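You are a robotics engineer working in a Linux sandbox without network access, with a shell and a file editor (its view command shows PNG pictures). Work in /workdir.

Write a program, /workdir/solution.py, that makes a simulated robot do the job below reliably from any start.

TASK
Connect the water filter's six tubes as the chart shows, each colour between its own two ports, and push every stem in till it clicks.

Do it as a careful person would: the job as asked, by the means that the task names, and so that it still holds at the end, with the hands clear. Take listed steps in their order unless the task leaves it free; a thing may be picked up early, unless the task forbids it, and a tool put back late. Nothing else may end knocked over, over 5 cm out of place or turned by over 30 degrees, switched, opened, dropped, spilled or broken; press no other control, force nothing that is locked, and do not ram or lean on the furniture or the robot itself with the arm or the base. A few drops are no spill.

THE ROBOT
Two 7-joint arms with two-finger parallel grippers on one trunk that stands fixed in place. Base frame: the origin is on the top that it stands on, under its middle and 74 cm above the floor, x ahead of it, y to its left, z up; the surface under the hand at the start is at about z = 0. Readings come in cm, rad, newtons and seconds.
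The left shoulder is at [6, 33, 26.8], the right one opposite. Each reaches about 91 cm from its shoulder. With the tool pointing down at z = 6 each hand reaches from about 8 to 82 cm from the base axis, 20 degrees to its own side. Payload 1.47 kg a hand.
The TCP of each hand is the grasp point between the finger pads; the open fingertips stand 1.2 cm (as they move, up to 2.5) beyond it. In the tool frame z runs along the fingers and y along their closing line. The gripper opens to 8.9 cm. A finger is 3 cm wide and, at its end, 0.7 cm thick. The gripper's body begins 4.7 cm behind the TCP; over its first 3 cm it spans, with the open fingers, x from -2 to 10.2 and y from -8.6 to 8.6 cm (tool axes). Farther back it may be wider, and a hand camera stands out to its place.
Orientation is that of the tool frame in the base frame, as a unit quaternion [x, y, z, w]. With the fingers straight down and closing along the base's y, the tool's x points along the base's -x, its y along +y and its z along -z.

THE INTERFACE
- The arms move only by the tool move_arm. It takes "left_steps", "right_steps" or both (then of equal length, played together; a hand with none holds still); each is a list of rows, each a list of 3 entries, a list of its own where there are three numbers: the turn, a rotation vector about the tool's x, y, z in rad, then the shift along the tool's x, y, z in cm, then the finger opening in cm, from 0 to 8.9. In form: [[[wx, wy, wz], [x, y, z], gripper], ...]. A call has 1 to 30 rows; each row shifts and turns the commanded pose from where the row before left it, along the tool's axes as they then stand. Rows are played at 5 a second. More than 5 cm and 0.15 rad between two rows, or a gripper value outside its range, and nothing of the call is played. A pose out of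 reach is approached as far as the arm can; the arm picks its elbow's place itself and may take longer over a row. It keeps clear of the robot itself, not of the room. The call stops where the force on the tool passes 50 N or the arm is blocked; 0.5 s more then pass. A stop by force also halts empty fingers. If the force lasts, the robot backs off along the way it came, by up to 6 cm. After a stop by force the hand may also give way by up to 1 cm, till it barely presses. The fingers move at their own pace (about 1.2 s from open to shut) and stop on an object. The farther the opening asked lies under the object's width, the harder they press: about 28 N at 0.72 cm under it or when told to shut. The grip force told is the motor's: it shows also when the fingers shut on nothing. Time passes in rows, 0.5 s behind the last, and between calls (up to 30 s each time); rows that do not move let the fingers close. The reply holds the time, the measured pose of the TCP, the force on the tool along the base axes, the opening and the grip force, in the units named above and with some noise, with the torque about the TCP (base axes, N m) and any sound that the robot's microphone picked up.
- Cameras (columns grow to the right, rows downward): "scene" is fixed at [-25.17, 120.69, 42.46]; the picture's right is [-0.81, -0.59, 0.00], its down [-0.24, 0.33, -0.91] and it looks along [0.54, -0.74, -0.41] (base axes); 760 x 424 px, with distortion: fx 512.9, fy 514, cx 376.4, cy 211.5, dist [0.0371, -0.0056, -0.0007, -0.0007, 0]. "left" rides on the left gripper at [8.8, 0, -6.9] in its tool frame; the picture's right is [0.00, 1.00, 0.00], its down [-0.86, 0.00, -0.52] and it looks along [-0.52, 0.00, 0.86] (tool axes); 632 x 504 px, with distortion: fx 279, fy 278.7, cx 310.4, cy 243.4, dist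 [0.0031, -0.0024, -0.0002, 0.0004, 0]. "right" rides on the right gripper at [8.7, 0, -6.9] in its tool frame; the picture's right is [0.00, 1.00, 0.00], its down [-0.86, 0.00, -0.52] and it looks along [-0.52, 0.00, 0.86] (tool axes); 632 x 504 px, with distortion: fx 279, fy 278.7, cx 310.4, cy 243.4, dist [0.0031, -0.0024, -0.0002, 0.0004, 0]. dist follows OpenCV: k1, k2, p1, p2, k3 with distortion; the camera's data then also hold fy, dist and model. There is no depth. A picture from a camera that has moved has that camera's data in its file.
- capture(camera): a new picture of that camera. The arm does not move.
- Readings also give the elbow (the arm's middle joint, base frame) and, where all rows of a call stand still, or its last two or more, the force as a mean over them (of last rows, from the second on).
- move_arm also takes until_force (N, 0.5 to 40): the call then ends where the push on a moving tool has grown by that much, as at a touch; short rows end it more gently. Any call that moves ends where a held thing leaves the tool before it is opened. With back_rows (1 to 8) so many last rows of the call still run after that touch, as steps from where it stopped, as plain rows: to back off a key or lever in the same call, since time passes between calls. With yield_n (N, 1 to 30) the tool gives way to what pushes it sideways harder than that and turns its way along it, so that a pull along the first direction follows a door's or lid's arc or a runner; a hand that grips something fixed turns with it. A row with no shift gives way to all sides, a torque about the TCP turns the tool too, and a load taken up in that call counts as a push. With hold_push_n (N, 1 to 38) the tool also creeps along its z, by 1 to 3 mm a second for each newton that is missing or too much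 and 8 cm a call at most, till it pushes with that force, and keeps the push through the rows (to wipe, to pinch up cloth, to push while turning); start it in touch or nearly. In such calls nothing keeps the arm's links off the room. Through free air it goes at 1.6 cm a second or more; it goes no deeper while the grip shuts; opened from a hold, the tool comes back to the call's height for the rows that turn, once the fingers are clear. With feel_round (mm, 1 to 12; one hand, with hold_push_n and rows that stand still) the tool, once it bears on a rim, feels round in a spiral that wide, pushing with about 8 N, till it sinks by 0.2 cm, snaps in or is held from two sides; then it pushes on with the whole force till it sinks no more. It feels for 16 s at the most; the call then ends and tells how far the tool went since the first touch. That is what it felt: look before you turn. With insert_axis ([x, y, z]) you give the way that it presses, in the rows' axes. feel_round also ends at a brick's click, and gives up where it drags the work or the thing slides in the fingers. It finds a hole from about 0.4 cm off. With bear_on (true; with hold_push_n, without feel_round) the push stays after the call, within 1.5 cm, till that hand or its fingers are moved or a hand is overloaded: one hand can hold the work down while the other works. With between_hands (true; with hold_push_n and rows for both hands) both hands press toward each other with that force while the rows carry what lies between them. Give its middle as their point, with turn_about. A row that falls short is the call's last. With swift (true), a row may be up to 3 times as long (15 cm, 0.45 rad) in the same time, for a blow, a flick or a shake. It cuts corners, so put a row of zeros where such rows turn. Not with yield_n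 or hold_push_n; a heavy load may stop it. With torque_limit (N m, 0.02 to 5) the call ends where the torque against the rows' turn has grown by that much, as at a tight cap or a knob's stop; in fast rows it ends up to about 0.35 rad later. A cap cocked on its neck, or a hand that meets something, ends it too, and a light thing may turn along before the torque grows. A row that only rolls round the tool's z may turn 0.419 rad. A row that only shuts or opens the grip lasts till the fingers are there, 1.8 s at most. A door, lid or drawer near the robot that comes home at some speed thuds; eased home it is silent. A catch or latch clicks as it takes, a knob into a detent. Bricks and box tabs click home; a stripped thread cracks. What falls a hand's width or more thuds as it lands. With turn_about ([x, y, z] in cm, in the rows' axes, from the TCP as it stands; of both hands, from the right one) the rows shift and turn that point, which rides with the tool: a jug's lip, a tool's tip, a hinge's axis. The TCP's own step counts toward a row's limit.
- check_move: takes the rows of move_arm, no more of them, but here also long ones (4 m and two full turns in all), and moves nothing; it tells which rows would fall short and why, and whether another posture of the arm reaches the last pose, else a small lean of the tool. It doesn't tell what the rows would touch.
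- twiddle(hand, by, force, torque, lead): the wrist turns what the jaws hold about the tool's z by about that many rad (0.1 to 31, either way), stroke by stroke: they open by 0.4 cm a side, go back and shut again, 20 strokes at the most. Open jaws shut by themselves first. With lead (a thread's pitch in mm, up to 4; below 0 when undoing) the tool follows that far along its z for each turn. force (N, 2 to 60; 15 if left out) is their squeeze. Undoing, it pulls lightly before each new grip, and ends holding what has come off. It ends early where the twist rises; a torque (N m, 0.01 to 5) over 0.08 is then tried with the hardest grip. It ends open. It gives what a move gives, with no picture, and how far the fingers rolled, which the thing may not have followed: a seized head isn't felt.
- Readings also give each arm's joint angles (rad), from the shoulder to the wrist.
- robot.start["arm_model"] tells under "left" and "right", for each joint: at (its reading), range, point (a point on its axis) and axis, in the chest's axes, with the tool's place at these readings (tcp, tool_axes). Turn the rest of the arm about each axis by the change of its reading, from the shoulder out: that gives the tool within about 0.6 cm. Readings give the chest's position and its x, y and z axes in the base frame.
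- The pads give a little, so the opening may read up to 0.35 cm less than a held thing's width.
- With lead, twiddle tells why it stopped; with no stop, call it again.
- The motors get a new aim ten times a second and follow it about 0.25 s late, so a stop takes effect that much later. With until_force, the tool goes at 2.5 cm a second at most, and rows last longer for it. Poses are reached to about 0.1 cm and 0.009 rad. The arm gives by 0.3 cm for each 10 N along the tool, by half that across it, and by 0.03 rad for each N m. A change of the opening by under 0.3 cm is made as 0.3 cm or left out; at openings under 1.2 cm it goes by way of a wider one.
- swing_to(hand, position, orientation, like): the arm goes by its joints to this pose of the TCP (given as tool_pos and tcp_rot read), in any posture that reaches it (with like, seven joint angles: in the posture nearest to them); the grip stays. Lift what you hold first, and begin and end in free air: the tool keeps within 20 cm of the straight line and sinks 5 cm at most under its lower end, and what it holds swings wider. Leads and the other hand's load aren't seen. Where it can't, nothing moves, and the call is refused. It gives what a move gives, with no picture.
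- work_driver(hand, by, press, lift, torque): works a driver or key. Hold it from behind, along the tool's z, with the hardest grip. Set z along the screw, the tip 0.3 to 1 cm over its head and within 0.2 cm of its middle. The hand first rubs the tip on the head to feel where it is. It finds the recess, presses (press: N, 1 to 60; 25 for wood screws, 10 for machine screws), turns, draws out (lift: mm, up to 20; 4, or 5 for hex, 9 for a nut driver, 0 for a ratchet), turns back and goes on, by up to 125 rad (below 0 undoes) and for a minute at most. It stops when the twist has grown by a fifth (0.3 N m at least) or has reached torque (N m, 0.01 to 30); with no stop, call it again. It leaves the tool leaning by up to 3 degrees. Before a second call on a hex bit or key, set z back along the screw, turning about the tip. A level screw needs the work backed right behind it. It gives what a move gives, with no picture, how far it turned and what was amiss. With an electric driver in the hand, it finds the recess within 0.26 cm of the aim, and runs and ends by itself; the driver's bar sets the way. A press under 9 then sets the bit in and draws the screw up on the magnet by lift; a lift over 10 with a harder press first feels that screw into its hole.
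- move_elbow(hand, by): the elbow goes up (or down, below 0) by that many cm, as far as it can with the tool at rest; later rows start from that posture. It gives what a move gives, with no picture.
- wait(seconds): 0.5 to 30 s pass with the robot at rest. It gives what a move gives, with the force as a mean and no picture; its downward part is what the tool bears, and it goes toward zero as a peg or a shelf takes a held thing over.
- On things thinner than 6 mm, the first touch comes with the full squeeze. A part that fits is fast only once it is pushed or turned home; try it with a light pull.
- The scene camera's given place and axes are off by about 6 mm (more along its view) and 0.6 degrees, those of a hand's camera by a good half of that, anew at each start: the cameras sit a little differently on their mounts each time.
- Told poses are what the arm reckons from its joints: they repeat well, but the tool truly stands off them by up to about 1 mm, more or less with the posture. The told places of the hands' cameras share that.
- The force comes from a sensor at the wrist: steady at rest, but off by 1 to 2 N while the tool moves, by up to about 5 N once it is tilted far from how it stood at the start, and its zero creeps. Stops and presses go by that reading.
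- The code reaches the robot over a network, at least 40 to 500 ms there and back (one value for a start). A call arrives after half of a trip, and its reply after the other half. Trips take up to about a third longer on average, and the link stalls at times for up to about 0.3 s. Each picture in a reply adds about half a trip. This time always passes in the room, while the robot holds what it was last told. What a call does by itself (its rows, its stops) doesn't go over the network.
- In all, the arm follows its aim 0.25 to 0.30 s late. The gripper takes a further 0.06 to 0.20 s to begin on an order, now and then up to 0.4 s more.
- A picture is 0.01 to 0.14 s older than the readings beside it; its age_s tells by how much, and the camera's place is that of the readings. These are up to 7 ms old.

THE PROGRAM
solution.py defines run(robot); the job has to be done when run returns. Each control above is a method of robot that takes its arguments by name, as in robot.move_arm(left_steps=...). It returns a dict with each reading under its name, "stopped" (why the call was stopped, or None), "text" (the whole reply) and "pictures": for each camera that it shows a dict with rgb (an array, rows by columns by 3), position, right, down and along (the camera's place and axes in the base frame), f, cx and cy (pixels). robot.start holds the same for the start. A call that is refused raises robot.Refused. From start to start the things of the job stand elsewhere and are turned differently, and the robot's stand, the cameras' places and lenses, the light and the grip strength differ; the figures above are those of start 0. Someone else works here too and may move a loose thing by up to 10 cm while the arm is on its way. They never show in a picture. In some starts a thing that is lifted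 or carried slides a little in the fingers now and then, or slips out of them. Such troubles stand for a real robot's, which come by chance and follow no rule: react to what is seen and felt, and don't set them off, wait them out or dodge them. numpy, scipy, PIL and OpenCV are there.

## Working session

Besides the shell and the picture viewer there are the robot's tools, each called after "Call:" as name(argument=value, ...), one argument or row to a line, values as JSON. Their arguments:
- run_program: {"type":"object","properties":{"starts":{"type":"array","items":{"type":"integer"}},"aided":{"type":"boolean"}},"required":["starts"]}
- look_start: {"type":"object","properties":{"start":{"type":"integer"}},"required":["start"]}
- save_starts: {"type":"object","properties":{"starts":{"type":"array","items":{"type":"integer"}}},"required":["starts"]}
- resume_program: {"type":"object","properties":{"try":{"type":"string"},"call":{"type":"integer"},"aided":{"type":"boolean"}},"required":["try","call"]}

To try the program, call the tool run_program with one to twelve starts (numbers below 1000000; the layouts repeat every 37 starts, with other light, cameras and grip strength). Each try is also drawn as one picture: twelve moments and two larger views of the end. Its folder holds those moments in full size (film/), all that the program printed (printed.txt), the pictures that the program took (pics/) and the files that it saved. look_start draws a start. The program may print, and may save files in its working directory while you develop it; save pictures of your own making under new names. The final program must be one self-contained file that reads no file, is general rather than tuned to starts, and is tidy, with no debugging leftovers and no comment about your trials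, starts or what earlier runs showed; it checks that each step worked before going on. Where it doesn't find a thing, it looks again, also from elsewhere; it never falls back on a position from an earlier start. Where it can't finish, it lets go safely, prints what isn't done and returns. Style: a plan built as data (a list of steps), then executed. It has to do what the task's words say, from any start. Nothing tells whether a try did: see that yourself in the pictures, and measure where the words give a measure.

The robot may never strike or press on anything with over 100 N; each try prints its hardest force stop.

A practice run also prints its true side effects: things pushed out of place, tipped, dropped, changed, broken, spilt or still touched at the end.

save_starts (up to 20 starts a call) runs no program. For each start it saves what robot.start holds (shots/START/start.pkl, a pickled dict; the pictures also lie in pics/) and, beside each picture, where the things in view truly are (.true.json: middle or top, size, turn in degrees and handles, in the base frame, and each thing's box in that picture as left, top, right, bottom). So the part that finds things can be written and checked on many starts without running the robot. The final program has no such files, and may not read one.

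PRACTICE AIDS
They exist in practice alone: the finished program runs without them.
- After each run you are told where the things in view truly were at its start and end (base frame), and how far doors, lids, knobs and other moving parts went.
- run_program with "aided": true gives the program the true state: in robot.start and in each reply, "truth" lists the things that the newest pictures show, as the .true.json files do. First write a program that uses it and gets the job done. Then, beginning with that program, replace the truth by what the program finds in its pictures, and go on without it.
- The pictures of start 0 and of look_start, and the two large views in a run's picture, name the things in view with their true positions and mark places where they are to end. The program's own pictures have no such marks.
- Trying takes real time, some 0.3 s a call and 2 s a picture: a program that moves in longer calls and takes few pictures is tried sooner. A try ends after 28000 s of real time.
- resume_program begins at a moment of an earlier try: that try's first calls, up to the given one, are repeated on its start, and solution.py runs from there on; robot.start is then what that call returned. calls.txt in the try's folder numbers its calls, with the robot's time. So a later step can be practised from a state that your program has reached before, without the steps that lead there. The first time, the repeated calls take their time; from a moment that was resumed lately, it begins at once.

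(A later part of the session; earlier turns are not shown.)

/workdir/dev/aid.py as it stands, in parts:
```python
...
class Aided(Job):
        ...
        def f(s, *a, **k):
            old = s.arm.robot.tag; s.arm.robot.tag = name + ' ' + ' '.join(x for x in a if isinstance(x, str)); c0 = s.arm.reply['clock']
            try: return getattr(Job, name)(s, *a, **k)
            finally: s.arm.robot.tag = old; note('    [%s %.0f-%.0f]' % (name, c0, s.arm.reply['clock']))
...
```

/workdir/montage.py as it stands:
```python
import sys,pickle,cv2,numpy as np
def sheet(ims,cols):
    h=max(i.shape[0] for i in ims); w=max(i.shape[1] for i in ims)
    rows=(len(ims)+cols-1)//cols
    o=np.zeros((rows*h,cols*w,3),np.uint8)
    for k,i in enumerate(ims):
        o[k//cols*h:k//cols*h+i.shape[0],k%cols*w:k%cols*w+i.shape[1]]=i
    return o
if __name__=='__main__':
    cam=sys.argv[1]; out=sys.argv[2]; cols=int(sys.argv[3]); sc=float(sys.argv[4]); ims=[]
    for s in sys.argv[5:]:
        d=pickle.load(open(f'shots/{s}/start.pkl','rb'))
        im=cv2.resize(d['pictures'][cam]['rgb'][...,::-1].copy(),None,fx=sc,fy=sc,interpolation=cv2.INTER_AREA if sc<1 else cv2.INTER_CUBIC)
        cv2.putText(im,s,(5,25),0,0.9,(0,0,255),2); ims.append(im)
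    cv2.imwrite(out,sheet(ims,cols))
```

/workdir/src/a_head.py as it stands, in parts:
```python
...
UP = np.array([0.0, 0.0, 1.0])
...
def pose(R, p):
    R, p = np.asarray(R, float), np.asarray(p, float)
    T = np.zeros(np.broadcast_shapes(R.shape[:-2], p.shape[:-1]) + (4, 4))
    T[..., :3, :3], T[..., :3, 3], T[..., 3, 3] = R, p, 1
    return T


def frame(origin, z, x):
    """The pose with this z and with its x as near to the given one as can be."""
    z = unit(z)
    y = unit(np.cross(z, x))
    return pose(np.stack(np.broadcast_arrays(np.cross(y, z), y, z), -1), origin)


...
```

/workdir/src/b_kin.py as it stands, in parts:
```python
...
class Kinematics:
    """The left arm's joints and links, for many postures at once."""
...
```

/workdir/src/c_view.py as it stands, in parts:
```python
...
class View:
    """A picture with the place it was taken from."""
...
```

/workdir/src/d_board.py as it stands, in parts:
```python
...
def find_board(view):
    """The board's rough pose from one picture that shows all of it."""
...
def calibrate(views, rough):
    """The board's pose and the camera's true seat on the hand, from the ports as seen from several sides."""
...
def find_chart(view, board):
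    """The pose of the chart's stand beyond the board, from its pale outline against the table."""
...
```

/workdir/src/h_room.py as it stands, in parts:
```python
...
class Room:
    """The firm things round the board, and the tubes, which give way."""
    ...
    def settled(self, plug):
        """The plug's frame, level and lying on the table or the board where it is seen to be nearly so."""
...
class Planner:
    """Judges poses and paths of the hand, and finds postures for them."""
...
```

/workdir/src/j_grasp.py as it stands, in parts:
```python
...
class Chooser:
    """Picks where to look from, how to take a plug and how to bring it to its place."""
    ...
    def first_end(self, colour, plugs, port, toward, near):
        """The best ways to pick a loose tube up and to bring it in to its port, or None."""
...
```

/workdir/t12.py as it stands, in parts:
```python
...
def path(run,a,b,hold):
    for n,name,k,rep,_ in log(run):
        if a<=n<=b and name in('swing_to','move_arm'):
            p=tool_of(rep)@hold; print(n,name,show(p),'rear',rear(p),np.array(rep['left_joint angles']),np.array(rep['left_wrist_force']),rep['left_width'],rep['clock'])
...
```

Call:
run_program(
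  starts=[336,337,338,339,340,341,342,343,344,345,346,347],
  aided=false,
)

```text
start 336: the program ran to its end; ended at 1285 s after 637 calls; force stops 0; side effects: none; picture: runs/038_start336/film.png
truly, at the start (base frame, cm): red tube middle [25.0, 80.8, 0.9]; red stem plug middle [16.7, 71.1, 0.7], turned 140.0 degrees; red stem plug middle [33.4, 90.2, 0.9], turned 134.0 degrees; yellow tube middle [20.3, 17.5, 0.5]; yellow stem plug middle [31.0, 16.6, 0.7], turned 85.0 degrees; green tube middle [35.3, 86.3, 0.5]; green stem plug middle [24.8, 88.5, 0.7], turned 78.0 degrees; green stem plug middle [45.8, 84.1, 0.7], turned 78.0 degrees; blue tube middle [38.7, 18.4, 0.4]; blue stem plug middle [24.0, 18.7, 0.7], turned 89.0 degrees; blue stem plug middle [53.4, 18.1, 0.7], turned 89.0 degrees; black tube middle [31.7, 82.9, 0.8]; black stem plug middle [20.0, 91.7, 2.3], turned 52.0 degrees; black stem plug middle [43.2, 73.9, 0.7], turned 52.0 degrees; white tube middle [41.6, 13.0, 0.4]; white stem plug middle [28.9, 13.3, 0.7], turned 89.0 degrees
truly, at the end (base frame, cm): red tube middle [28.5, 64.8, 12.9]; red stem plug middle [22.6, 60.5, 6.8], turned -164.0 degrees; red stem plug middle [34.2, 68.5, 6.8], turned 5.0 degrees; yellow tube middle [39.8, 56.6, 12.7]; yellow stem plug middle [39.8, 60.5, 6.8], turned -18.0 degrees; yellow stem plug middle [39.8, 53.0, 6.8], turned -6.0 degrees; green tube middle [22.7, 48.5, 12.5]; green stem plug middle [22.6, 53.0, 6.8], turned 160.0 degrees; green stem plug middle [22.6, 44.2, 6.8], turned -149.0 degrees; blue tube middle [31.1, 38.8, 13.2]; blue stem plug middle [22.6, 35.4, 6.8], turned 174.0 degrees; blue stem plug middle [39.8, 42.1, 6.8], turned 148.0 degrees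; black tube middle [38.4, 37.0, 13.1]; black stem plug middle [39.8, 46.3, 6.8], turned -17.0 degrees; black stem plug middle [37.2, 27.5, 6.8], turned 3.0 degrees; white tube middle [33.5, 31.5, 12.7]
All twelve stems have clicked home.

start 337: the program ran to its end; ended at 1202 s after 694 calls; force stops 0; side effects: none; picture: runs/038_start337/film.png
truly, at the start (base frame, cm): red tube middle [47.9, 82.0, 0.4]; red stem plug middle [35.4, 80.0, 0.7], turned 99.0 degrees; red stem plug middle [60.4, 84.1, 0.7], turned 99.0 degrees; yellow tube middle [37.6, 11.0, 0.5]; yellow stem plug middle [26.9, 10.2, 0.7], turned 95.0 degrees; yellow stem plug middle [48.3, 11.8, 0.7], turned 95.0 degrees; green tube middle [38.8, 86.8, 0.5]; green stem plug middle [28.3, 88.8, 0.7], turned 79.0 degrees; green stem plug middle [49.3, 84.7, 0.7], turned 79.0 degrees; blue tube middle [31.5, 19.4, 0.4]; blue stem plug middle [16.8, 19.4, 0.7], turned 90.0 degrees; blue stem plug middle [46.2, 19.5, 0.7], turned 90.0 degrees; black tube middle [26.8, 77.9, 0.4]; black stem plug middle [12.1, 78.4, 0.7], turned 88.0 degrees; black stem plug middle [41.5, 77.3, 0.7], turned 88.0 degrees; white tube middle [24.8, 15.0, 0.4]
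truly, at the end (base frame, cm): red tube middle [33.4, 64.2, 12.9]; red stem plug middle [39.2, 68.5, 6.8], turned -15.0 degrees; red stem plug middle [27.6, 60.5, 6.8], turned -130.0 degrees; yellow tube middle [44.8, 56.6, 12.7]; yellow stem plug middle [44.8, 60.5, 6.8], turned -13.0 degrees; yellow stem plug middle [44.8, 53.0, 6.8], turned -8.0 degrees; green tube middle [27.7, 48.5, 12.5]; green stem plug middle [27.6, 44.2, 6.8], turned 46.0 degrees; green stem plug middle [27.6, 53.0, 6.8], turned -45.0 degrees; blue tube middle [36.2, 38.7, 13.3]; blue stem plug middle [44.7, 42.1, 6.8], turned -24.0 degrees; blue stem plug middle [27.6, 35.4, 6.8], turned -42.0 degrees; black tube middle [43.4, 36.9, 13.1]; black stem plug middle [44.8, 46.3, 6.8], turned -13.0 degrees; black stem plug middle [42.2, 27.5, 6.8], turned -1.0 degrees; white tube middle [38.5, 31.4, 12.8]
plug_in red sediment in supply - the tube is not in the fingers as it should be
All twelve stems have clicked home.

start 338: the program ran to its end; ended at 1120 s after 672 calls; force stops 0; side effects: none; picture: runs/038_start338/film.png
truly, at the start (base frame, cm): red tube middle [24.9, 77.2, 0.4]; red stem plug middle [12.2, 76.0, 0.7], turned 95.0 degrees; red stem plug middle [37.5, 78.4, 0.7], turned 95.0 degrees; yellow tube middle [24.2, 7.7, 0.5]; yellow stem plug middle [34.8, 8.7, 0.7], turned 95.0 degrees; green tube middle [37.2, 84.5, 0.5]; green stem plug middle [26.6, 82.9, 0.7], turned 99.0 degrees; green stem plug middle [47.8, 86.1, 0.7], turned 99.0 degrees; blue tube middle [38.9, 20.5, 0.4]; blue stem plug middle [24.3, 19.2, 0.7], turned 95.0 degrees; blue stem plug middle [53.6, 21.9, 0.7], turned 95.0 degrees; black tube middle [39.6, 73.2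, 1.4]; black stem plug middle [25.1, 71.0, 1.9], turned 100.0 degrees; black stem plug middle [54.2, 74.8, 0.7], turned 95.0 degrees; white tube middle [31.6, 12.6, 0.4]; white stem plug middle [18.9, 12.7, 0.7], turned 90.0 degrees
truly, at the end (base frame, cm): red tube middle [33.4, 64.2, 12.9]; red stem plug middle [39.2, 68.5, 6.8], turned -21.0 degrees; red stem plug middle [27.6, 60.5, 6.8], turned -123.0 degrees; yellow tube middle [44.7, 56.6, 12.7]; yellow stem plug middle [44.8, 60.5, 6.8], turned -15.0 degrees; yellow stem plug middle [44.8, 53.0, 6.8], turned -1.0 degrees; green tube middle [27.7, 48.5, 12.5]; green stem plug middle [27.6, 44.2, 6.8], turned 46.0 degrees; green stem plug middle [27.6, 53.0, 6.8], turned -50.0 degrees; blue tube middle [36.2, 38.7, 13.3]; blue stem plug middle [44.8, 42.1, 6.8], turned -29.0 degrees; blue stem plug middle [27.6, 35.4, 6.8], turned -40.0 degrees; black tube middle [43.3, 37.0, 13.2]; black stem plug middle [42.2, 27.5, 6.8], turned -144.0 degrees; black stem plug middle [44.8, 46.3, 6.8], turned 150.0 degrees; white tube middle [38.5, 31.4, 12.7]
All twelve stems have clicked home.

start 339: the program ran to its end; ended at 1088 s after 675 calls; force stops 0; side effects: none; picture: runs/038_start339/film.png
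truly, at the start (base frame, cm): red tube middle [25.1, 81.7, 0.4]; red stem plug middle [12.4, 83.1, 0.7], turned 84.0 degrees; red stem plug middle [37.7, 80.3, 0.7], turned 84.0 degrees; yellow tube middle [26.5, 7.9, 0.5]; yellow stem plug middle [37.2, 7.5, 0.7], turned 88.0 degrees; green tube middle [26.6, 85.8, 0.5]; green stem plug middle [15.9, 86.7, 0.7], turned 85.0 degrees; green stem plug middle [37.3, 84.9, 0.7], turned 85.0 degrees; blue tube middle [23.8, 17.7, 0.4]; blue stem plug middle [38.5, 18.3, 0.7], turned 93.0 degrees; black tube middle [21.3, 74.9, 0.4]; black stem plug middle [6.6, 74.2, 0.7], turned 93.0 degrees; black stem plug middle [35.9, 75.6, 0.7], turned 93.0 degrees; white tube middle [40.3, 17.4, 0.4]; white stem plug middle [27.7, 15.7, 0.7], turned 98.0 degrees; white stem plug middle [52.9, 19.0, 0.7], turned 98.0 degrees
truly, at the end (base frame, cm): red tube middle [28.4, 64.3, 12.9]; red stem plug middle [34.2, 68.5, 6.8], turned -26.0 degrees; red stem plug middle [22.6, 60.5, 6.8], turned -119.0 degrees; yellow tube middle [39.7, 56.7, 12.7]; yellow stem plug middle [39.8, 60.5, 6.8], turned -20.0 degrees; yellow stem plug middle [39.8, 53.0, 6.8], turned 2.0 degrees; green tube middle [22.7, 48.6, 12.5]; green stem plug middle [22.6, 44.2, 6.8], turned 28.0 degrees; green stem plug middle [22.6, 53.0, 6.8], turned -16.0 degrees; blue tube middle [31.2, 38.5, 13.3]; blue stem plug middle [39.8, 42.1, 6.8], turned -31.0 degrees; blue stem plug middle [22.6, 35.4, 6.8], turned -82.0 degrees; black tube middle [38.5, 36.9, 13.1]; black stem plug middle [39.8, 46.3, 6.8], turned -9.0 degrees; black stem plug middle [37.2, 27.5, 6.8], turned -4.0 degrees; white tube middle [33.5, 31.5, 12.7]
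All twelve stems have clicked home.

start 340: the program ran to its end; ended at 1207 s after 710 calls; force stops 0; side effects: none; picture: runs/038_start340/film.png
truly, at the start (base frame, cm): red tube middle [36.9, 84.8, 0.4]; red stem plug middle [24.3, 83.1, 0.7], turned 98.0 degrees; red stem plug middle [49.4, 87.2, 0.7], turned 103.0 degrees; yellow tube middle [38.9, 7.1, 0.5]; yellow stem plug middle [28.4, 9.3, 0.7], turned 78.0 degrees; yellow stem plug middle [49.4, 4.9, 0.7], turned 78.0 degrees; green tube middle [22.3, 79.3, 0.7]; green stem plug middle [13.2, 73.7, 0.7], turned 122.0 degrees; green stem plug middle [31.1, 85.4, 1.1], turned 123.0 degrees; blue tube middle [41.7, 21.7, 0.4]; blue stem plug middle [27.1, 19.6, 0.7], turned 98.0 degrees; blue stem plug middle [56.2, 23.8, 0.7], turned 98.0 degrees; black tube middle [44.0, 78.3, 0.4]; black stem plug middle [29.4, 76.2, 0.7], turned 98.0 degrees; black stem plug middle [58.5, 80.3, 0.7], turned 98.0 degrees; white tube middle [38.3, 16.0, 0.4]
truly, at the end (base frame, cm): red tube middle [28.4, 64.2, 12.9]; red stem plug middle [34.2, 68.5, 6.8], turned -25.0 degrees; red stem plug middle [22.6, 60.5, 6.8], turned -119.0 degrees; yellow tube middle [39.7, 56.6, 12.7]; yellow stem plug middle [39.8, 60.5, 6.8], turned -18.0 degrees; yellow stem plug middle [39.8, 53.0, 6.8], turned -7.0 degrees; green tube middle [22.5, 48.7, 12.5]; green stem plug middle [22.6, 44.2, 6.8], turned -13.0 degrees; green stem plug middle [22.6, 53.0, 6.8], turned 24.0 degrees; blue tube middle [31.3, 38.8, 13.2]; blue stem plug middle [22.6, 35.4, 6.8], turned 160.0 degrees; blue stem plug middle [39.8, 42.1, 6.8], turned 150.0 degrees; black tube middle [38.4, 36.9, 13.1]; black stem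 plug middle [37.2, 27.5, 6.8], turned -175.0 degrees; black stem plug middle [39.8, 46.3, 6.8], turned 166.0 degrees; white tube middle [33.5, 31.3, 12.7]
plug_in blue polisher in membrane pure - the free plug could not be taken where it hung
All twelve stems have clicked home.

start 341: the program ran to its end; ended at 1130 s after 664 calls; force stops 0; side effects: none; picture: runs/038_start341/film.png
truly, at the start (base frame, cm): red tube middle [25.5, 81.5, 0.4]; red stem plug middle [12.9, 83.4, 0.7], turned 82.0 degrees; red stem plug middle [38.0, 79.7, 0.7], turned 82.0 degrees; yellow tube middle [21.0, 15.1, 0.5]; yellow stem plug middle [31.6, 14.1, 0.7], turned 86.0 degrees; green tube middle [39.4, 83.9, 0.5]; green stem plug middle [28.7, 84.2, 0.7], turned 88.0 degrees; green stem plug middle [50.0, 83.6, 0.7], turned 88.0 degrees; blue tube middle [41.3, 19.2, 0.4]; blue stem plug middle [26.6, 20.2, 0.7], turned 86.0 degrees; blue stem plug middle [56.0, 18.3, 0.7], turned 86.0 degrees; black tube middle [38.2, 75.7, 0.4]; black stem plug middle [23.7, 77.8, 0.7], turned 81.0 degrees; black stem plug middle [52.8, 73.9, 0.7], turned 84.0 degrees; white tube middle [36.1, 11.6, 0.4]; white stem plug middle [24.3, 6.9, 0.7], turned 112.0 degrees
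truly, at the end (base frame, cm): red tube middle [28.4, 64.3, 12.9]; red stem plug middle [34.2, 68.5, 6.8], turned -28.0 degrees; red stem plug middle [22.6, 60.5, 6.8], turned -120.0 degrees; yellow tube middle [39.8, 56.6, 12.7]; yellow stem plug middle [39.8, 60.5, 6.8], turned -13.0 degrees; yellow stem plug middle [39.8, 53.0, 6.8], turned -2.0 degrees; green tube middle [22.7, 48.5, 12.5]; green stem plug middle [22.6, 53.0, 6.8], turned 151.0 degrees; green stem plug middle [22.6, 44.2, 6.8], turned -150.0 degrees; blue tube middle [31.1, 38.8, 13.2]; blue stem plug middle [39.7, 42.1, 6.8], turned -33.0 degrees; blue stem plug middle [22.6, 35.4, 6.8], turned -10.0 degrees; black tube middle [38.4, 37.0, 13.1]; black stem plug middle [39.8, 46.3, 6.8], turned -17.0 degrees; black stem plug middle [37.2, 27.5, 6.8], turned 4.0 degrees; white tube middle [33.5, 31.6, 12.7]
All twelve stems have clicked home.

start 342: the program ran to its end; ended at 12776 s after 5795 calls; force stops 2, the hardest at 50 N; side effects: none; picture: runs/038_start342/film.png
truly, at the start (base frame, cm): red tube middle [33.6, 80.7, 0.4]; red stem plug middle [21.0, 78.9, 0.7], turned 100.0 degrees; red stem plug middle [46.2, 82.1, 0.7], turned 95.0 degrees; yellow tube middle [39.6, 7.9, 0.5]; yellow stem plug middle [28.9, 8.0, 0.7], turned 89.0 degrees; yellow stem plug middle [50.3, 7.8, 0.7], turned 89.0 degrees; green tube middle [41.4, 89.5, 0.5]; green stem plug middle [30.7, 90.3, 0.7], turned 85.0 degrees; green stem plug middle [52.1, 89.0, 0.7], turned 89.0 degrees; blue tube middle [38.3, 20.8, 0.4]; blue stem plug middle [23.6, 19.5, 0.7], turned 95.0 degrees; blue stem plug middle [52.9, 22.0, 0.7], turned 95.0 degrees; black tube middle [37.1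, 77.7, 0.4]; black stem plug middle [22.4, 77.5, 0.7], turned 91.0 degrees; black stem plug middle [51.8, 77.9, 0.7], turned 91.0 degrees; white tube middle [34.5, 12.5, 0.4]
truly, at the end (base frame, cm): red tube middle [28.6, 82.5, 0.5]; red stem plug middle [15.9, 82.4, 0.7], turned 91.0 degrees; red stem plug middle [41.3, 82.6, 0.7], turned 90.0 degrees; yellow tube middle [35.6, 80.2, 0.7]; yellow stem plug middle [24.9, 80.0, 0.7], turned -90.0 degrees; yellow stem plug middle [46.3, 79.9, 0.7], turned -90.0 degrees; green tube middle [35.8, 84.8, 0.5]; green stem plug middle [25.1, 85.0, 0.7], turned 89.0 degrees; green stem plug middle [46.5, 84.5, 0.7], turned 88.0 degrees; blue tube middle [23.7, 11.0, 0.4]; blue stem plug middle [9.0, 11.8, 0.7], turned 86.0 degrees; blue stem plug middle [38.4, 11.0, 0.7], turned 90.0 degrees; black tube middle [29.8, 16.5, 0.6]; black stem plug middle [44.5, 16.1, 0.8], turned 82.0 degrees; black stem plug middle [15.1, 16.4, 0.7], turned 89.0 degrees; white tube middle [33.5, 31.3, 12.7]
n - the tube still lies badly
plug_in blue membrane pure polisher in - the tube still lies badly
plug_in blue polisher in membrane pure - the tube still lies badly
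plug_in blue polisher in membrane pure - the tube still lies badly
plug_in blue polisher in membrane pure - the tube still lies badly
plug_in blue polisher in membrane pure - the tube still lies badly
plug_in black membrane waste drain - the tube still lies badly
plug_in black membrane waste drain - the tube still lies badly
plug_in black membrane waste drain - the tube still lies badly
plug_in black membrane waste drain - the tube still lies badly
plug_in black drain membrane waste - the tube still lies badly
plug_in black drain membrane waste - the tube still lies badly
plug_in black drain membrane waste - the tube still lies badly
plug_in black drain membrane waste - the tube still lies badly
plug_in yellow sediment out carbon in - the tube is not in the fingers as it should be
plug_in yellow sediment out carbon in - the tube still lies badly
plug_in yellow sediment out carbon in - the tube is not in the fingers as it should be
plug_in yellow sediment out carbon in - the tube still lies badly
plug_in yellow carbon in sediment out - the tube still lies badly
plug_in yellow carbon in sediment out - the tube is not in the fingers as it should be
plug_in yellow carbon in sediment out - the tube still lies badly
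plug_in yellow carbon in sediment out - the tube still lies badly
plug_in red sediment in supply - the tube still lies badly
plug_in red sediment in supply - the tube still lies badly
plug_in red sediment in supply - the tube still lies badly
plug_in red sediment in supply - the tube still lies badly
plug_in red supply sediment in - the tube still lies badly
plug_in red supply sediment in - the tube still lies badly
plug_in red supply sediment in - the tube still lies badly
plug_in red supply sediment in - the tube still lies badly
Not done: the green tube is not plugged into membrane in.
Not done: the green tube is not plugged into carbon out.
Not done: the blue tube is not plugged into membrane pure.
Not done: the blue tube is not plugged into polisher in.
Not done: the black tube is not plugged into membrane waste.
Not done: the black tube is not plugged into drain.
Not done: the yellow tube is not plugged into sediment out.
Not done: the yellow tube is not plugged into carbon in.
Not done: the red tube is not plugged into sediment in.
Not done: the red tube is not plugged into supply.

start 343: the program ran to its end; ended at 1142 s after 706 calls; force stops 0; side effects: none; picture: runs/038_start343/film.png
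truly, at the start (base frame, cm): red tube middle [21.9, 81.5, 0.4]; red stem plug middle [9.3, 79.9, 0.7], turned 98.0 degrees; red stem plug middle [34.4, 83.2, 0.7], turned 98.0 degrees; yellow tube middle [37.1, 8.7, 0.5]; yellow stem plug middle [26.6, 6.5, 0.7], turned 102.0 degrees; yellow stem plug middle [47.5, 10.9, 0.7], turned 102.0 degrees; green tube middle [32.7, 88.3, 0.5]; green stem plug middle [22.0, 88.0, 0.7], turned 92.0 degrees; green stem plug middle [43.4, 88.7, 0.7], turned 92.0 degrees; blue tube middle [26.6, 17.4, 0.4]; blue stem plug middle [41.1, 20.0, 0.7], turned 100.0 degrees; black tube middle [46.1, 77.5, 0.4]; black stem plug middle [31.4, 78.0, 0.7], turned 88.0 degrees; black stem plug middle [60.8, 77.0, 0.7], turned 88.0 degrees; white tube middle [20.1, 19.3, 0.7]; white stem plug middle [32.4, 16.3, 0.8], turned 76.0 degrees
truly, at the end (base frame, cm): red tube middle [28.4, 64.2, 12.9]; red stem plug middle [34.2, 68.5, 6.8], turned -18.0 degrees; red stem plug middle [22.6, 60.5, 6.8], turned -124.0 degrees; yellow tube middle [39.7, 56.7, 12.7]; yellow stem plug middle [39.8, 53.0, 6.8], turned -175.0 degrees; yellow stem plug middle [39.8, 60.5, 6.8], turned 161.0 degrees; green tube middle [22.7, 48.6, 12.5]; green stem plug middle [22.6, 44.2, 6.8], turned 33.0 degrees; green stem plug middle [22.6, 53.0, 6.8], turned -17.0 degrees; blue tube middle [31.1, 38.8, 13.2]; blue stem plug middle [39.8, 42.1, 6.8], turned -26.0 degrees; blue stem plug middle [22.6, 35.4, 6.8], turned -22.0 degrees; black tube middle [38.4, 36.9, 13.1]; black stem plug middle [39.8, 46.3, 6.8], turned -16.0 degrees; black stem plug middle [37.2, 27.5, 6.8], turned 1.0 degrees; white tube middle [33.5, 31.3, 12.7]
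plug_in white polisher out faucet - the tube is not in the fingers as it should be
All twelve stems have clicked home.

start 344: the program ran to its end; ended at 1334 s after 706 calls; force stops 0; side effects: none; picture: runs/038_start344/film.png
truly, at the start (base frame, cm): red tube middle [42.5, 75.3, 0.7]; red stem plug middle [30.3, 78.9, 1.4], turned 74.0 degrees; red stem plug middle [54.6, 71.6, 0.7], turned 73.0 degrees; yellow tube middle [20.6, 6.9, 0.5]; yellow stem plug middle [31.3, 8.2, 0.7], turned 97.0 degrees; green tube middle [38.1, 87.1, 0.5]; green stem plug middle [27.5, 88.5, 0.7], turned 83.0 degrees; green stem plug middle [48.7, 85.8, 0.7], turned 83.0 degrees; blue tube middle [44.8, 20.6, 0.4]; blue stem plug middle [30.2, 19.3, 0.7], turned 95.0 degrees; blue stem plug middle [59.5, 21.9, 0.7], turned 95.0 degrees; black tube middle [33.8, 78.5, 0.4]; black stem plug middle [19.2, 76.7, 0.7], turned 97.0 degrees; black stem plug middle [48.4, 80.3, 0.7], turned 97.0 degrees; white tube middle [39.8, 15.3, 0.4]; white stem plug middle [27.1, 14.3, 0.7], turned 95.0 degrees
truly, at the end (base frame, cm): red tube middle [28.3, 64.3, 12.9]; red stem plug middle [34.2, 68.5, 6.8], turned 49.0 degrees; red stem plug middle [22.6, 60.5, 6.8], turned 165.0 degrees; yellow tube middle [39.7, 56.6, 12.7]; yellow stem plug middle [39.8, 60.5, 6.8], turned -14.0 degrees; yellow stem plug middle [39.8, 53.0, 6.8], turned 0.0 degrees; green tube middle [22.7, 48.5, 12.5]; green stem plug middle [22.6, 53.0, 6.8], turned 158.0 degrees; green stem plug middle [22.6, 44.2, 6.8], turned -154.0 degrees; blue tube middle [31.1, 38.8, 13.2]; blue stem plug middle [39.8, 42.1, 6.8], turned -29.0 degrees; blue stem plug middle [22.6,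 35.4, 6.8], turned -24.0 degrees; black tube middle [38.4, 37.0, 13.1]; black stem plug middle [37.2, 27.5, 6.8], turned -179.0 degrees; black stem plug middle [39.8, 46.3, 6.8], turned 164.0 degrees; white tube middle [33.5, 31.4, 12.7]
All twelve stems have clicked home.

start 345: the program ran to its end; ended at 1437 s after 727 calls; force stops 0; side effects: none; picture: runs/038_start345/film.png
truly, at the start (base frame, cm): red tube middle [25.5, 81.3, 0.4]; red stem plug middle [12.8, 81.6, 0.7], turned 89.0 degrees; red stem plug middle [38.2, 81.0, 0.7], turned 89.0 degrees; yellow tube middle [36.1, 13.5, 0.8]; yellow stem plug middle [25.9, 17.0, 0.7], turned -109.0 degrees; yellow stem plug middle [46.1, 9.9, 0.7], turned -110.0 degrees; green tube middle [23.4, 86.4, 0.5]; green stem plug middle [12.7, 87.0, 0.7], turned 87.0 degrees; green stem plug middle [34.0, 85.8, 0.7], turned 87.0 degrees; blue tube middle [37.2, 20.1, 0.4]; blue stem plug middle [22.6, 18.7, 0.7], turned 95.0 degrees; blue stem plug middle [51.9, 21.5, 0.7], turned 96.0 degrees; black tube middle [38.4, 77.1, 0.4]; black stem plug middle [23.7, 78.5, 0.7], turned 85.0 degrees; black stem plug middle [53.0, 75.8, 0.7], turned 85.0 degrees; white tube middle [33.9, 11.3, 0.4]
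truly, at the end (base frame, cm): red tube middle [28.4, 64.2, 12.9]; red stem plug middle [34.2, 68.5, 6.8], turned -27.0 degrees; red stem plug middle [22.6, 60.5, 6.8], turned -121.0 degrees; yellow tube middle [39.7, 56.7, 12.7]; yellow stem plug middle [39.8, 60.5, 6.8], turned -17.0 degrees; yellow stem plug middle [39.8, 53.0, 6.8], turned -3.0 degrees; green tube middle [22.7, 48.5, 12.5]; green stem plug middle [22.6, 44.2, 6.8], turned 45.0 degrees; green stem plug middle [22.6, 53.0, 6.8], turned -20.0 degrees; blue tube middle [31.1, 38.8, 13.2]; blue stem plug middle [22.6, 35.4, 6.8], turned 152.0 degrees; blue stem plug middle [39.7, 42.1, 6.8], turned 155.0 degrees; black tube middle [38.4, 36.9, 13.1]; black stem plug middle [39.8, 46.3, 6.8], turned -18.0 degrees; black stem plug middle [37.2, 27.5, 6.8], turned -5.0 degrees; white tube middle [33.5, 31.4, 12.8]
plug_in blue membrane pure polisher in - the tube is not in the fingers as it should be
All twelve stems have clicked home.

start 346: the program ran to its end; ended at 1326 s after 760 calls; force stops 0; side effects: none; picture: runs/038_start346/film.png
truly, at the start (base frame, cm): red tube middle [34.5, 80.6, 0.4]; red stem plug middle [21.8, 80.5, 0.7], turned 90.0 degrees; red stem plug middle [47.2, 80.6, 0.7], turned 90.0 degrees; yellow tube middle [21.2, 14.8, 0.7]; yellow stem plug middle [31.2, 11.0, 0.7], turned 67.0 degrees; green tube middle [38.4, 84.7, 0.5]; green stem plug middle [27.8, 83.1, 0.7], turned 98.0 degrees; green stem plug middle [49.0, 86.2, 0.7], turned 98.0 degrees; blue tube middle [45.7, 16.0, 0.4]; blue stem plug middle [31.1, 17.9, 0.7], turned 82.0 degrees; blue stem plug middle [60.3, 14.0, 0.7], turned 82.0 degrees; black tube middle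 [36.4, 76.6, 0.4]; black stem plug middle [21.7, 77.0, 0.7], turned 88.0 degrees; black stem plug middle [51.1, 76.2, 0.7], turned 88.0 degrees; white tube middle [28.4, 14.0, 0.4]; white stem plug middle [41.0, 15.2, 0.7], turned 95.0 degrees
truly, at the end (base frame, cm): red tube middle [33.4, 64.2, 12.9]; red stem plug middle [39.2, 68.5, 6.8], turned -13.0 degrees; red stem plug middle [27.6, 60.5, 6.8], turned -126.0 degrees; yellow tube middle [44.7, 56.6, 12.7]; yellow stem plug middle [44.8, 60.5, 6.8], turned -18.0 degrees; yellow stem plug middle [44.8, 53.0, 6.8], turned -3.0 degrees; green tube middle [27.6, 48.6, 12.5]; green stem plug middle [27.6, 53.0, 6.8], turned 165.0 degrees; green stem plug middle [27.6, 44.2, 6.8], turned -163.0 degrees; blue tube middle [36.2, 38.7, 13.2]; blue stem plug middle [27.6, 35.4, 6.8], turned 148.0 degrees; blue stem plug middle [44.7, 42.1, 6.8], turned 148.0 degrees; black tube middle [43.5, 36.9, 13.1]; black stem plug middle [42.2, 27.5, 6.8], turned 173.0 degrees; black stem plug middle [44.8, 46.3, 6.8], turned 162.0 degrees; white tube middle [38.5, 31.3, 12.8]
plug_in green membrane in carbon out - the bore was not found
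plug_in black membrane waste drain - the tube is not in the fingers as it should be
All twelve stems have clicked home.

start 347: the program ran to its end; ended at 1131 s after 646 calls; force stops 0; side effects: none; picture: runs/038_start347/film.png
truly, at the start (base frame, cm): red tube middle [22.7, 77.7, 0.4]; red stem plug middle [10.8, 73.1, 0.7], turned 111.0 degrees; red stem plug middle [34.5, 82.3, 0.7], turned 111.0 degrees; yellow tube middle [37.1, 9.2, 0.5]; yellow stem plug middle [26.6, 11.0, 0.7], turned 80.0 degrees; yellow stem plug middle [47.7, 7.3, 0.7], turned 80.0 degrees; green tube middle [38.7, 88.8, 0.5]; green stem plug middle [28.1, 90.0, 0.7], turned 84.0 degrees; green stem plug middle [49.4, 87.7, 0.7], turned 84.0 degrees; blue tube middle [38.1, 17.5, 0.4]; blue stem plug middle [23.4, 19.0, 0.7], turned 85.0 degrees; blue stem plug middle [52.6, 15.4, 0.7], turned 81.0 degrees; black tube middle [36.5, 80.9, 0.8]; black stem plug middle [22.0, 83.1, 0.7], turned 73.0 degrees; black stem plug middle [51.2, 80.5, 0.7], turned 91.0 degrees; white tube middle [27.5, 12.7, 0.4]
truly, at the end (base frame, cm): red tube middle [28.5, 64.2, 12.8]; red stem plug middle [22.6, 60.5, 6.8], turned 59.0 degrees; red stem plug middle [34.2, 68.5, 6.8], turned -125.0 degrees; yellow tube middle [39.7, 56.6, 12.7]; yellow stem plug middle [39.8, 60.5, 6.8], turned -17.0 degrees; yellow stem plug middle [39.8, 53.0, 6.8], turned -1.0 degrees; green tube middle [22.7, 48.6, 12.5]; green stem plug middle [22.6, 53.0, 6.8], turned 162.0 degrees; green stem plug middle [22.6, 44.2, 6.8], turned -150.0 degrees; blue tube middle [31.1, 38.8, 13.2]; blue stem plug middle [39.8, 42.1, 6.8], turned -35.0 degrees; blue stem plug middle [22.6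, 35.4, 6.8], turned -8.0 degrees; black tube middle [38.7, 36.7, 13.0]; black stem plug middle [37.2, 27.5, 6.8], turned 94.0 degrees; black stem plug middle [39.8, 46.3, 6.8], turned -119.0 degrees; white tube middle [33.5, 31.5, 12.7]
plug_in red supply sediment in - the plug is not where it was
All twelve stems have clicked home.
```

```bash
cd /workdir; d=runs/038_start342; head -40 $d/printed.txt; echo ...; sed 's/.* - //' $d/printed.txt | sort | uniq -c | sort -rn; ls $d/pics | wc -l; awk '{k=substr($4,1,1); if($4=="move_arm")k="m"; if($4=="swing_to")k="s"; if($4=="wait")k="w"; if($4=="capture")k="C"$1" "; printf "%s",k}' $d/calls.txt | sed 's/m\{10,\}/[M]/g' | cut -c1-1500; df -h /workdir | tail -1
```

```text
plug_in green membrane in carbon out - the tube still lies badly
plug_in green membrane in carbon out - the tube still lies badly
plug_in green membrane in carbon out - the tube still lies badly
plug_in green membrane in carbon out - the tube still lies badly
plug_in green carbon out membrane in - the tube still lies badly
plug_in green carbon out membrane in - the tube still lies badly
plug_in green carbon out membrane in - the tube still lies badly
plug_in green carbon out membrane in - the tube still lies badly
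plug_in white polisher out faucet - the tube still lies badly
plug_in white polisher out faucet - the tube still lies badly
plug_in white polisher out faucet - the tube still lies badly
plug_in white polisher out faucet - the tube still lies badly
plug_in white faucet polisher out - the tube still lies badly
plug_in white faucet polisher out - the tube still lies badly
plug_in white faucet polisher out - the tube still lies badly
plug_in white faucet polisher out - the tube still lies badly
plug_in blue membrane pure polisher in - the tube still lies badly
plug_in blue membrane pure polisher in - the tube still lies badly
plug_in blue membrane pure polisher in - the tube still lies badly
plug_in blue membrane pure polisher in - the tube still lies badly
plug_in blue polisher in membrane pure - the tube is not in the fingers as it should be
plug_in blue polisher in membrane pure - the tube still lies badly
plug_in blue polisher in membrane pure - the tube still lies badly
plug_in blue polisher in membrane pure - the tube is not in the fingers as it should be
plug_in black membrane waste drain - the tube still lies badly
plug_in black membrane waste drain - the tube still lies badly
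plug_in black membrane waste drain - the tube still lies badly
plug_in black membrane waste drain - the tube still lies badly
plug_in black drain membrane waste - the tube is not in the fingers as it should be
plug_in black drain membrane waste - the tube is not in the fingers as it should be
plug_in black drain membrane waste - the fingers met something
plug_in black drain membrane waste - the fingers met something
plug_in yellow sediment out carbon in - the fingers met something
plug_in yellow sediment out carbon in - the tube still lies badly
plug_in yellow sediment out carbon in - the tube still lies badly
plug_in yellow sediment out carbon in - the tube still lies badly
plug_in yellow carbon in sediment out - the tube still lies badly
plug_in yellow carbon in sediment out - the tube still lies badly
plug_in yellow carbon in sediment out - the tube still lies badly
plug_in yellow carbon in sediment out - the tube still lies badly
...
    114 the tube still lies badly
     10 the tube is not in the fingers as it should be
      3 the fingers met something
      1 the plug is not where it was
      1 something holds the plug back
      1 Not done: the yellow tube is not plugged into sediment out.
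      1 Not done: the yellow tube is not plugged into carbon in.
      1 Not done: the red tube is not plugged into supply.
      1 Not done: the red tube is not plugged into sediment in.
      1 Not done: the green tube is not plugged into membrane in.
      1 Not done: the green tube is not plugged into carbon out.
      1 Not done: the blue tube is not plugged into polisher in.
      1 Not done: the blue tube is not plugged into membrane pure.
      1 Not done: the black tube is not plugged into membrane waste.
      1 Not done: the black tube is not plugged into drain.
1584
mmmmwC6 wC8 swC11 swC14 swC17 swC20 swC23 swC26 swC29 swC32 smwC36 mmmmmssssmmmswC51 swC54 smwC58 mmmmmssssmmmmswC74 swC77 smwC81 mmmmmssssmmmswC96 swC99 smwC103 mmmmmssssmmmmswC119 swC122 smwC126 mmmmmssssmmmswC141 swC144 smwC148 mmmmmssssmmmmswC164 swC167 smwC171 mmmmmssssmmmswC186 swC189 smwC193 mmmmmssssmmmmswC209 swC212 smwC216 mmmmmssssmmmswC231 swC234 smwC238 mmmmmssssmmmmswC254 swC257 smwC261 mmmmmssssmmmswC276 swC279 smwC283 mmmmmssssmmmmswC299 swC302 smwC306 mmmmmssssmmmswC321 swC324 smwC328 mmmmmssssmmmmswC344 swC347 smwC351 mmmmmssssmmmswC366 swC369 smwC373 mmmmmssssmmmmswC389 swC392 sssmwC398 mmmmmssssmmmswC413 swC416 smwC420 mmmmmssssmmmmswC436 swC439 ssmwC444 mmmmmssssmmmswC459 swC462 smwC466 mmmmmssssmmmmswC482 swC485 smwC489 mmmmmssssmmmswC504 swC507 smwC511 mmmmmssssmmmmswC527 swC530 sssmwC536 mmmmmssssmmmswC551 swC554 smwC558 mmmmmssssmmmmswC574 swC577 sssmwC583 mmmmmssssmmmswC598 swC601 smwC605 mmmmmssssmmmmswC621 swC624 smwC628 mmmmmssssmmmswC643 swC646 smwC650 mmmmmssssmmmmswC666 swC669 sssmwC675 mmmmmssssmmmswC690 swC693 smwC697 mmmmmssssmmmmswC713 swC716 sssmwC722 mmmmmssssmmmswC737 swC740 smwC744 mmmmmssssmmmmswC760 swC763 ssmmmmmmmssssmmmswC782 swC785 ssmwC790 mmmmmssssmmmmswC806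 swC809 smmmmmmssssmmmswC826 swC829 smmmmmmssssmmmmswC847 swC850 smwC854 mmmmmssssmmmswC869 swC872 ssmsmwC879 mmmmmssssssssmmmmswC899 swC902 smwC906 mmmmmssssmmmswC921 swC924 smwC928 mmmmmssssmmmmswC944 swC947 smwC951 mmmmmmmmswC962 swC965 smwC969 mmmmmssssmmmswC984 swC987 sm
/dev/vda        252G   11G   71G  14% /
```

View /workdir/runs/038_start342/film.png

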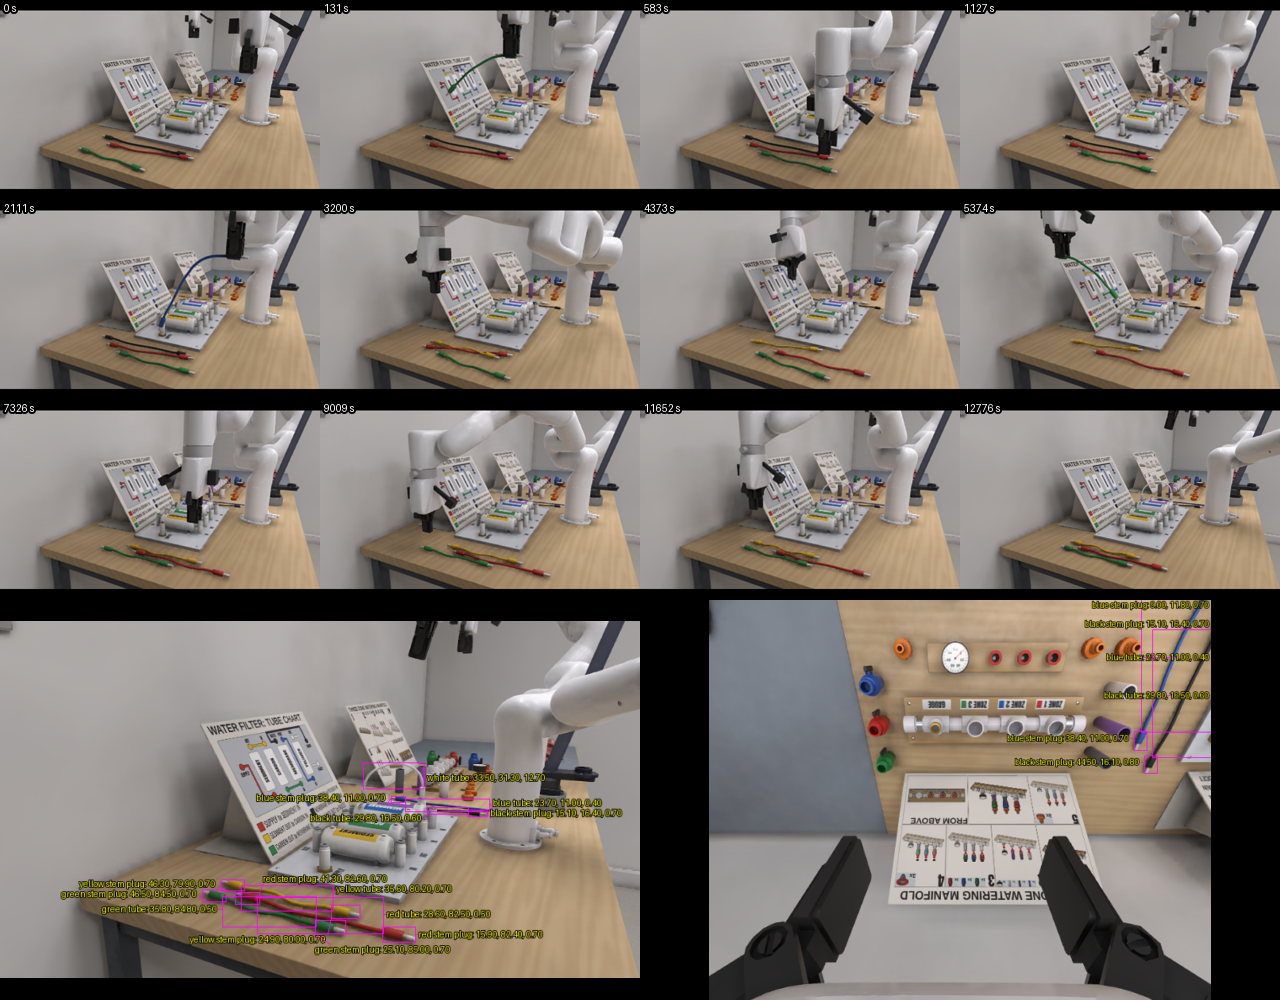

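```bash
cd /workdir; export OMP_NUM_THREADS=1 OPENBLAS_NUM_THREADS=1; cat > t69.py <<'E'
from lib import *
import json, lib
lib.note=lambda *a:None
def load(f):
    d=dict(json.load(open(f[:-4]+'.json'))); d['rgb']=cv2.imread(f)[...,::-1].copy(); return d
out={}
for run in sorted(glob.glob('runs/034_*')+glob.glob('runs/038_*')+glob.glob('runs/02[67]_*')):
    s=int(run.split('start')[1]); fs=sorted(glob.glob(f'{run}/pics/*_left.png'),key=lambda f:int(os.path.basename(f).split('_')[0]))
    fs=[f for f in fs if not os.path.basename(f).startswith('000')]
    if len(fs)<8: continue
    mount=pose(frame([0,0,0],[-0.52,0,0.86],[0,1,0])[:3,:3],[8.8,0,-6.9])
    V=[View(load(f),0,mount,np.eye(4),1) for f in fs[:8]]
    rough=find_board(V[0]); board,corr=calibrate(V[1:8],rough); out[s]=(board,find_chart(V[1],board))
    P=open(run+'/printed.txt').read()
    print(s,'board z %+.3f'%board[2,3],'no way/lies badly/no room:',P.count('no way to take'),P.count('lies badly'),P.count('no room'),'bore:',P.count('bore was'),flush=True)
pickle.dump(out,open('boards.pkl','wb'))
E
timeout 550 python3 t69.py
```

```text
300 board z +0.022 no way/lies badly/no room: 0 0 0 bore: 0
301 board z -0.020 no way/lies badly/no room: 0 0 0 bore: 1
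302 board z +0.018 no way/lies badly/no room: 0 0 0 bore: 0
303 board z +0.016 no way/lies badly/no room: 0 0 0 bore: 0
304 board z +0.006 no way/lies badly/no room: 0 0 0 bore: 0
305 board z +0.033 no way/lies badly/no room: 0 0 0 bore: 0
306 board z +0.012 no way/lies badly/no room: 0 0 0 bore: 0
307 board z +0.041 no way/lies badly/no room: 0 0 0 bore: 0
308 board z -0.014 no way/lies badly/no room: 0 0 0 bore: 0
309 board z +0.004 no way/lies badly/no room: 0 0 0 bore: 0
310 board z -0.013 no way/lies badly/no room: 0 0 0 bore: 0
311 board z -0.003 no way/lies badly/no room: 0 0 0 bore: 0
312 board z -0.000 no way/lies badly/no room: 0 0 0 bore: 0
313 board z +0.137 no way/lies badly/no room: 4 0 2 bore: 0
314 board z -0.002 no way/lies badly/no room: 0 0 1 bore: 0
315 board z +0.006 no way/lies badly/no room: 0 0 0 bore: 0
316 board z -0.017 no way/lies badly/no room: 0 0 0 bore: 0
317 board z -0.006 no way/lies badly/no room: 0 0 0 bore: 1
318 board z -0.009 no way/lies badly/no room: 0 0 0 bore: 0
319 board z +0.002 no way/lies badly/no room: 0 0 0 bore: 1
320 board z +0.017 no way/lies badly/no room: 0 0 0 bore: 0
321 board z -0.009 no way/lies badly/no room: 0 0 0 bore: 0
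322 board z +0.022 no way/lies badly/no room: 0 0 0 bore: 0
323 board z -0.000 no way/lies badly/no room: 0 0 0 bore: 0
324 board z -0.038 no way/lies badly/no room: 0 0 0 bore: 0
325 board z -0.030 no way/lies badly/no room: 0 0 0 bore: 0
326 board z +0.021 no way/lies badly/no room: 0 0 0 bore: 0
327 board z +0.035 no way/lies badly/no room: 0 0 0 bore: 0
328 board z +0.027 no way/lies badly/no room: 0 0 0 bore: 0
329 board z +0.011 no way/lies badly/no room: 0 0 0 bore: 0
330 board z -0.027 no way/lies badly/no room: 0 0 0 bore: 1
331 board z -0.005 no way/lies badly/no room: 0 0 0 bore: 0
332 board z -0.023 no way/lies badly/no room: 0 0 0 bore: 0
333 board z +0.067 no way/lies badly/no room: 0 0 0 bore: 0
334 board z -0.003 no way/lies badly/no room: 0 0 0 bore: 0
335 board z -0.011 no way/lies badly/no room: 0 0 0 bore: 0
336 board z -0.020 no way/lies badly/no room: 0 0 0 bore: 0
337 board z -0.042 no way/lies badly/no room: 0 0 0 bore: 0
338 board z -0.002 no way/lies badly/no room: 0 0 0 bore: 0
339 board z -0.026 no way/lies badly/no room: 0 0 0 bore: 0
340 board z +0.001 no way/lies badly/no room: 0 0 0 bore: 0
341 board z -0.053 no way/lies badly/no room: 0 0 0 bore: 0
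342 board z +0.181 no way/lies badly/no room: 0 114 0 bore: 0
343 board z +0.004 no way/lies badly/no room: 0 0 0 bore: 0
344 board z -0.001 no way/lies badly/no room: 0 0 0 bore: 0
345 board z -0.008 no way/lies badly/no room: 0 0 0 bore: 0
346 board z +0.032 no way/lies badly/no room: 0 0 0 bore: 1
347 board z +0.019 no way/lies badly/no room: 0 0 0 bore: 0
```

```bash
cd /workdir; export OMP_NUM_THREADS=1 OPENBLAS_NUM_THREADS=1; cp -r src src_old6; cat > t70.py <<'E'
from lib import *
B=pickle.load(open('boards.pkl','rb')); board,chart=B[342]
st=pickle.load(open('shots/%d/start.pkl'%(342%37),'rb')); K=Kinematics(st); q=np.array([-0.8,0.3,-0.1,1.6,-0.5,1.5,2.3])
for bz in (-0.25,-0.1,0,0.06,0.09,0.18,0.3):
    b=board.copy(); b[2,3]=bz; room=Room(b,chart); ch=Chooser(Planner(K,room)); out=[]
    for seen in (frame([28.5,90.5,0.88],[-1,0.08,0.06],UP), frame([26,70.5,1.98],[-1,0.0,0.06],UP)):
        p=room.settled(seen); w=ch.first_end('green',[p],'membrane in',room.ports['carbon out']-room.ports['membrane in'],q)
        out.append('tip z %.2f -> %s'%(p[2,3],'NONE' if w is None else '%.1f+%.1f'%(w[0].price,w[1].price)))
    print('board z %+.2f'%bz,' | '.join(out),flush=True)
E
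python3 t70.py; grep -v "move_arm$\|swing_to$\|wait$\|capture$" runs/038_start342/calls.txt | head
```

```text
board z -0.25 tip z 0.70 -> 2.3+7.5 | tip z 1.80 -> NONE
board z -0.10 tip z 0.70 -> 2.5+7.5 | tip z 1.80 -> NONE
board z +0.00 tip z 0.70 -> NONE | tip z 1.80 -> NONE
board z +0.06 tip z 0.70 -> NONE | tip z 1.80 -> NONE
board z +0.09 tip z 0.70 -> NONE | tip z 1.80 -> NONE
board z +0.18 tip z 0.70 -> NONE | tip z 1.80 -> NONE
board z +0.30 tip z 0.70 -> NONE | tip z 1.80 -> NONE
2 2.4 s move_elbow
```

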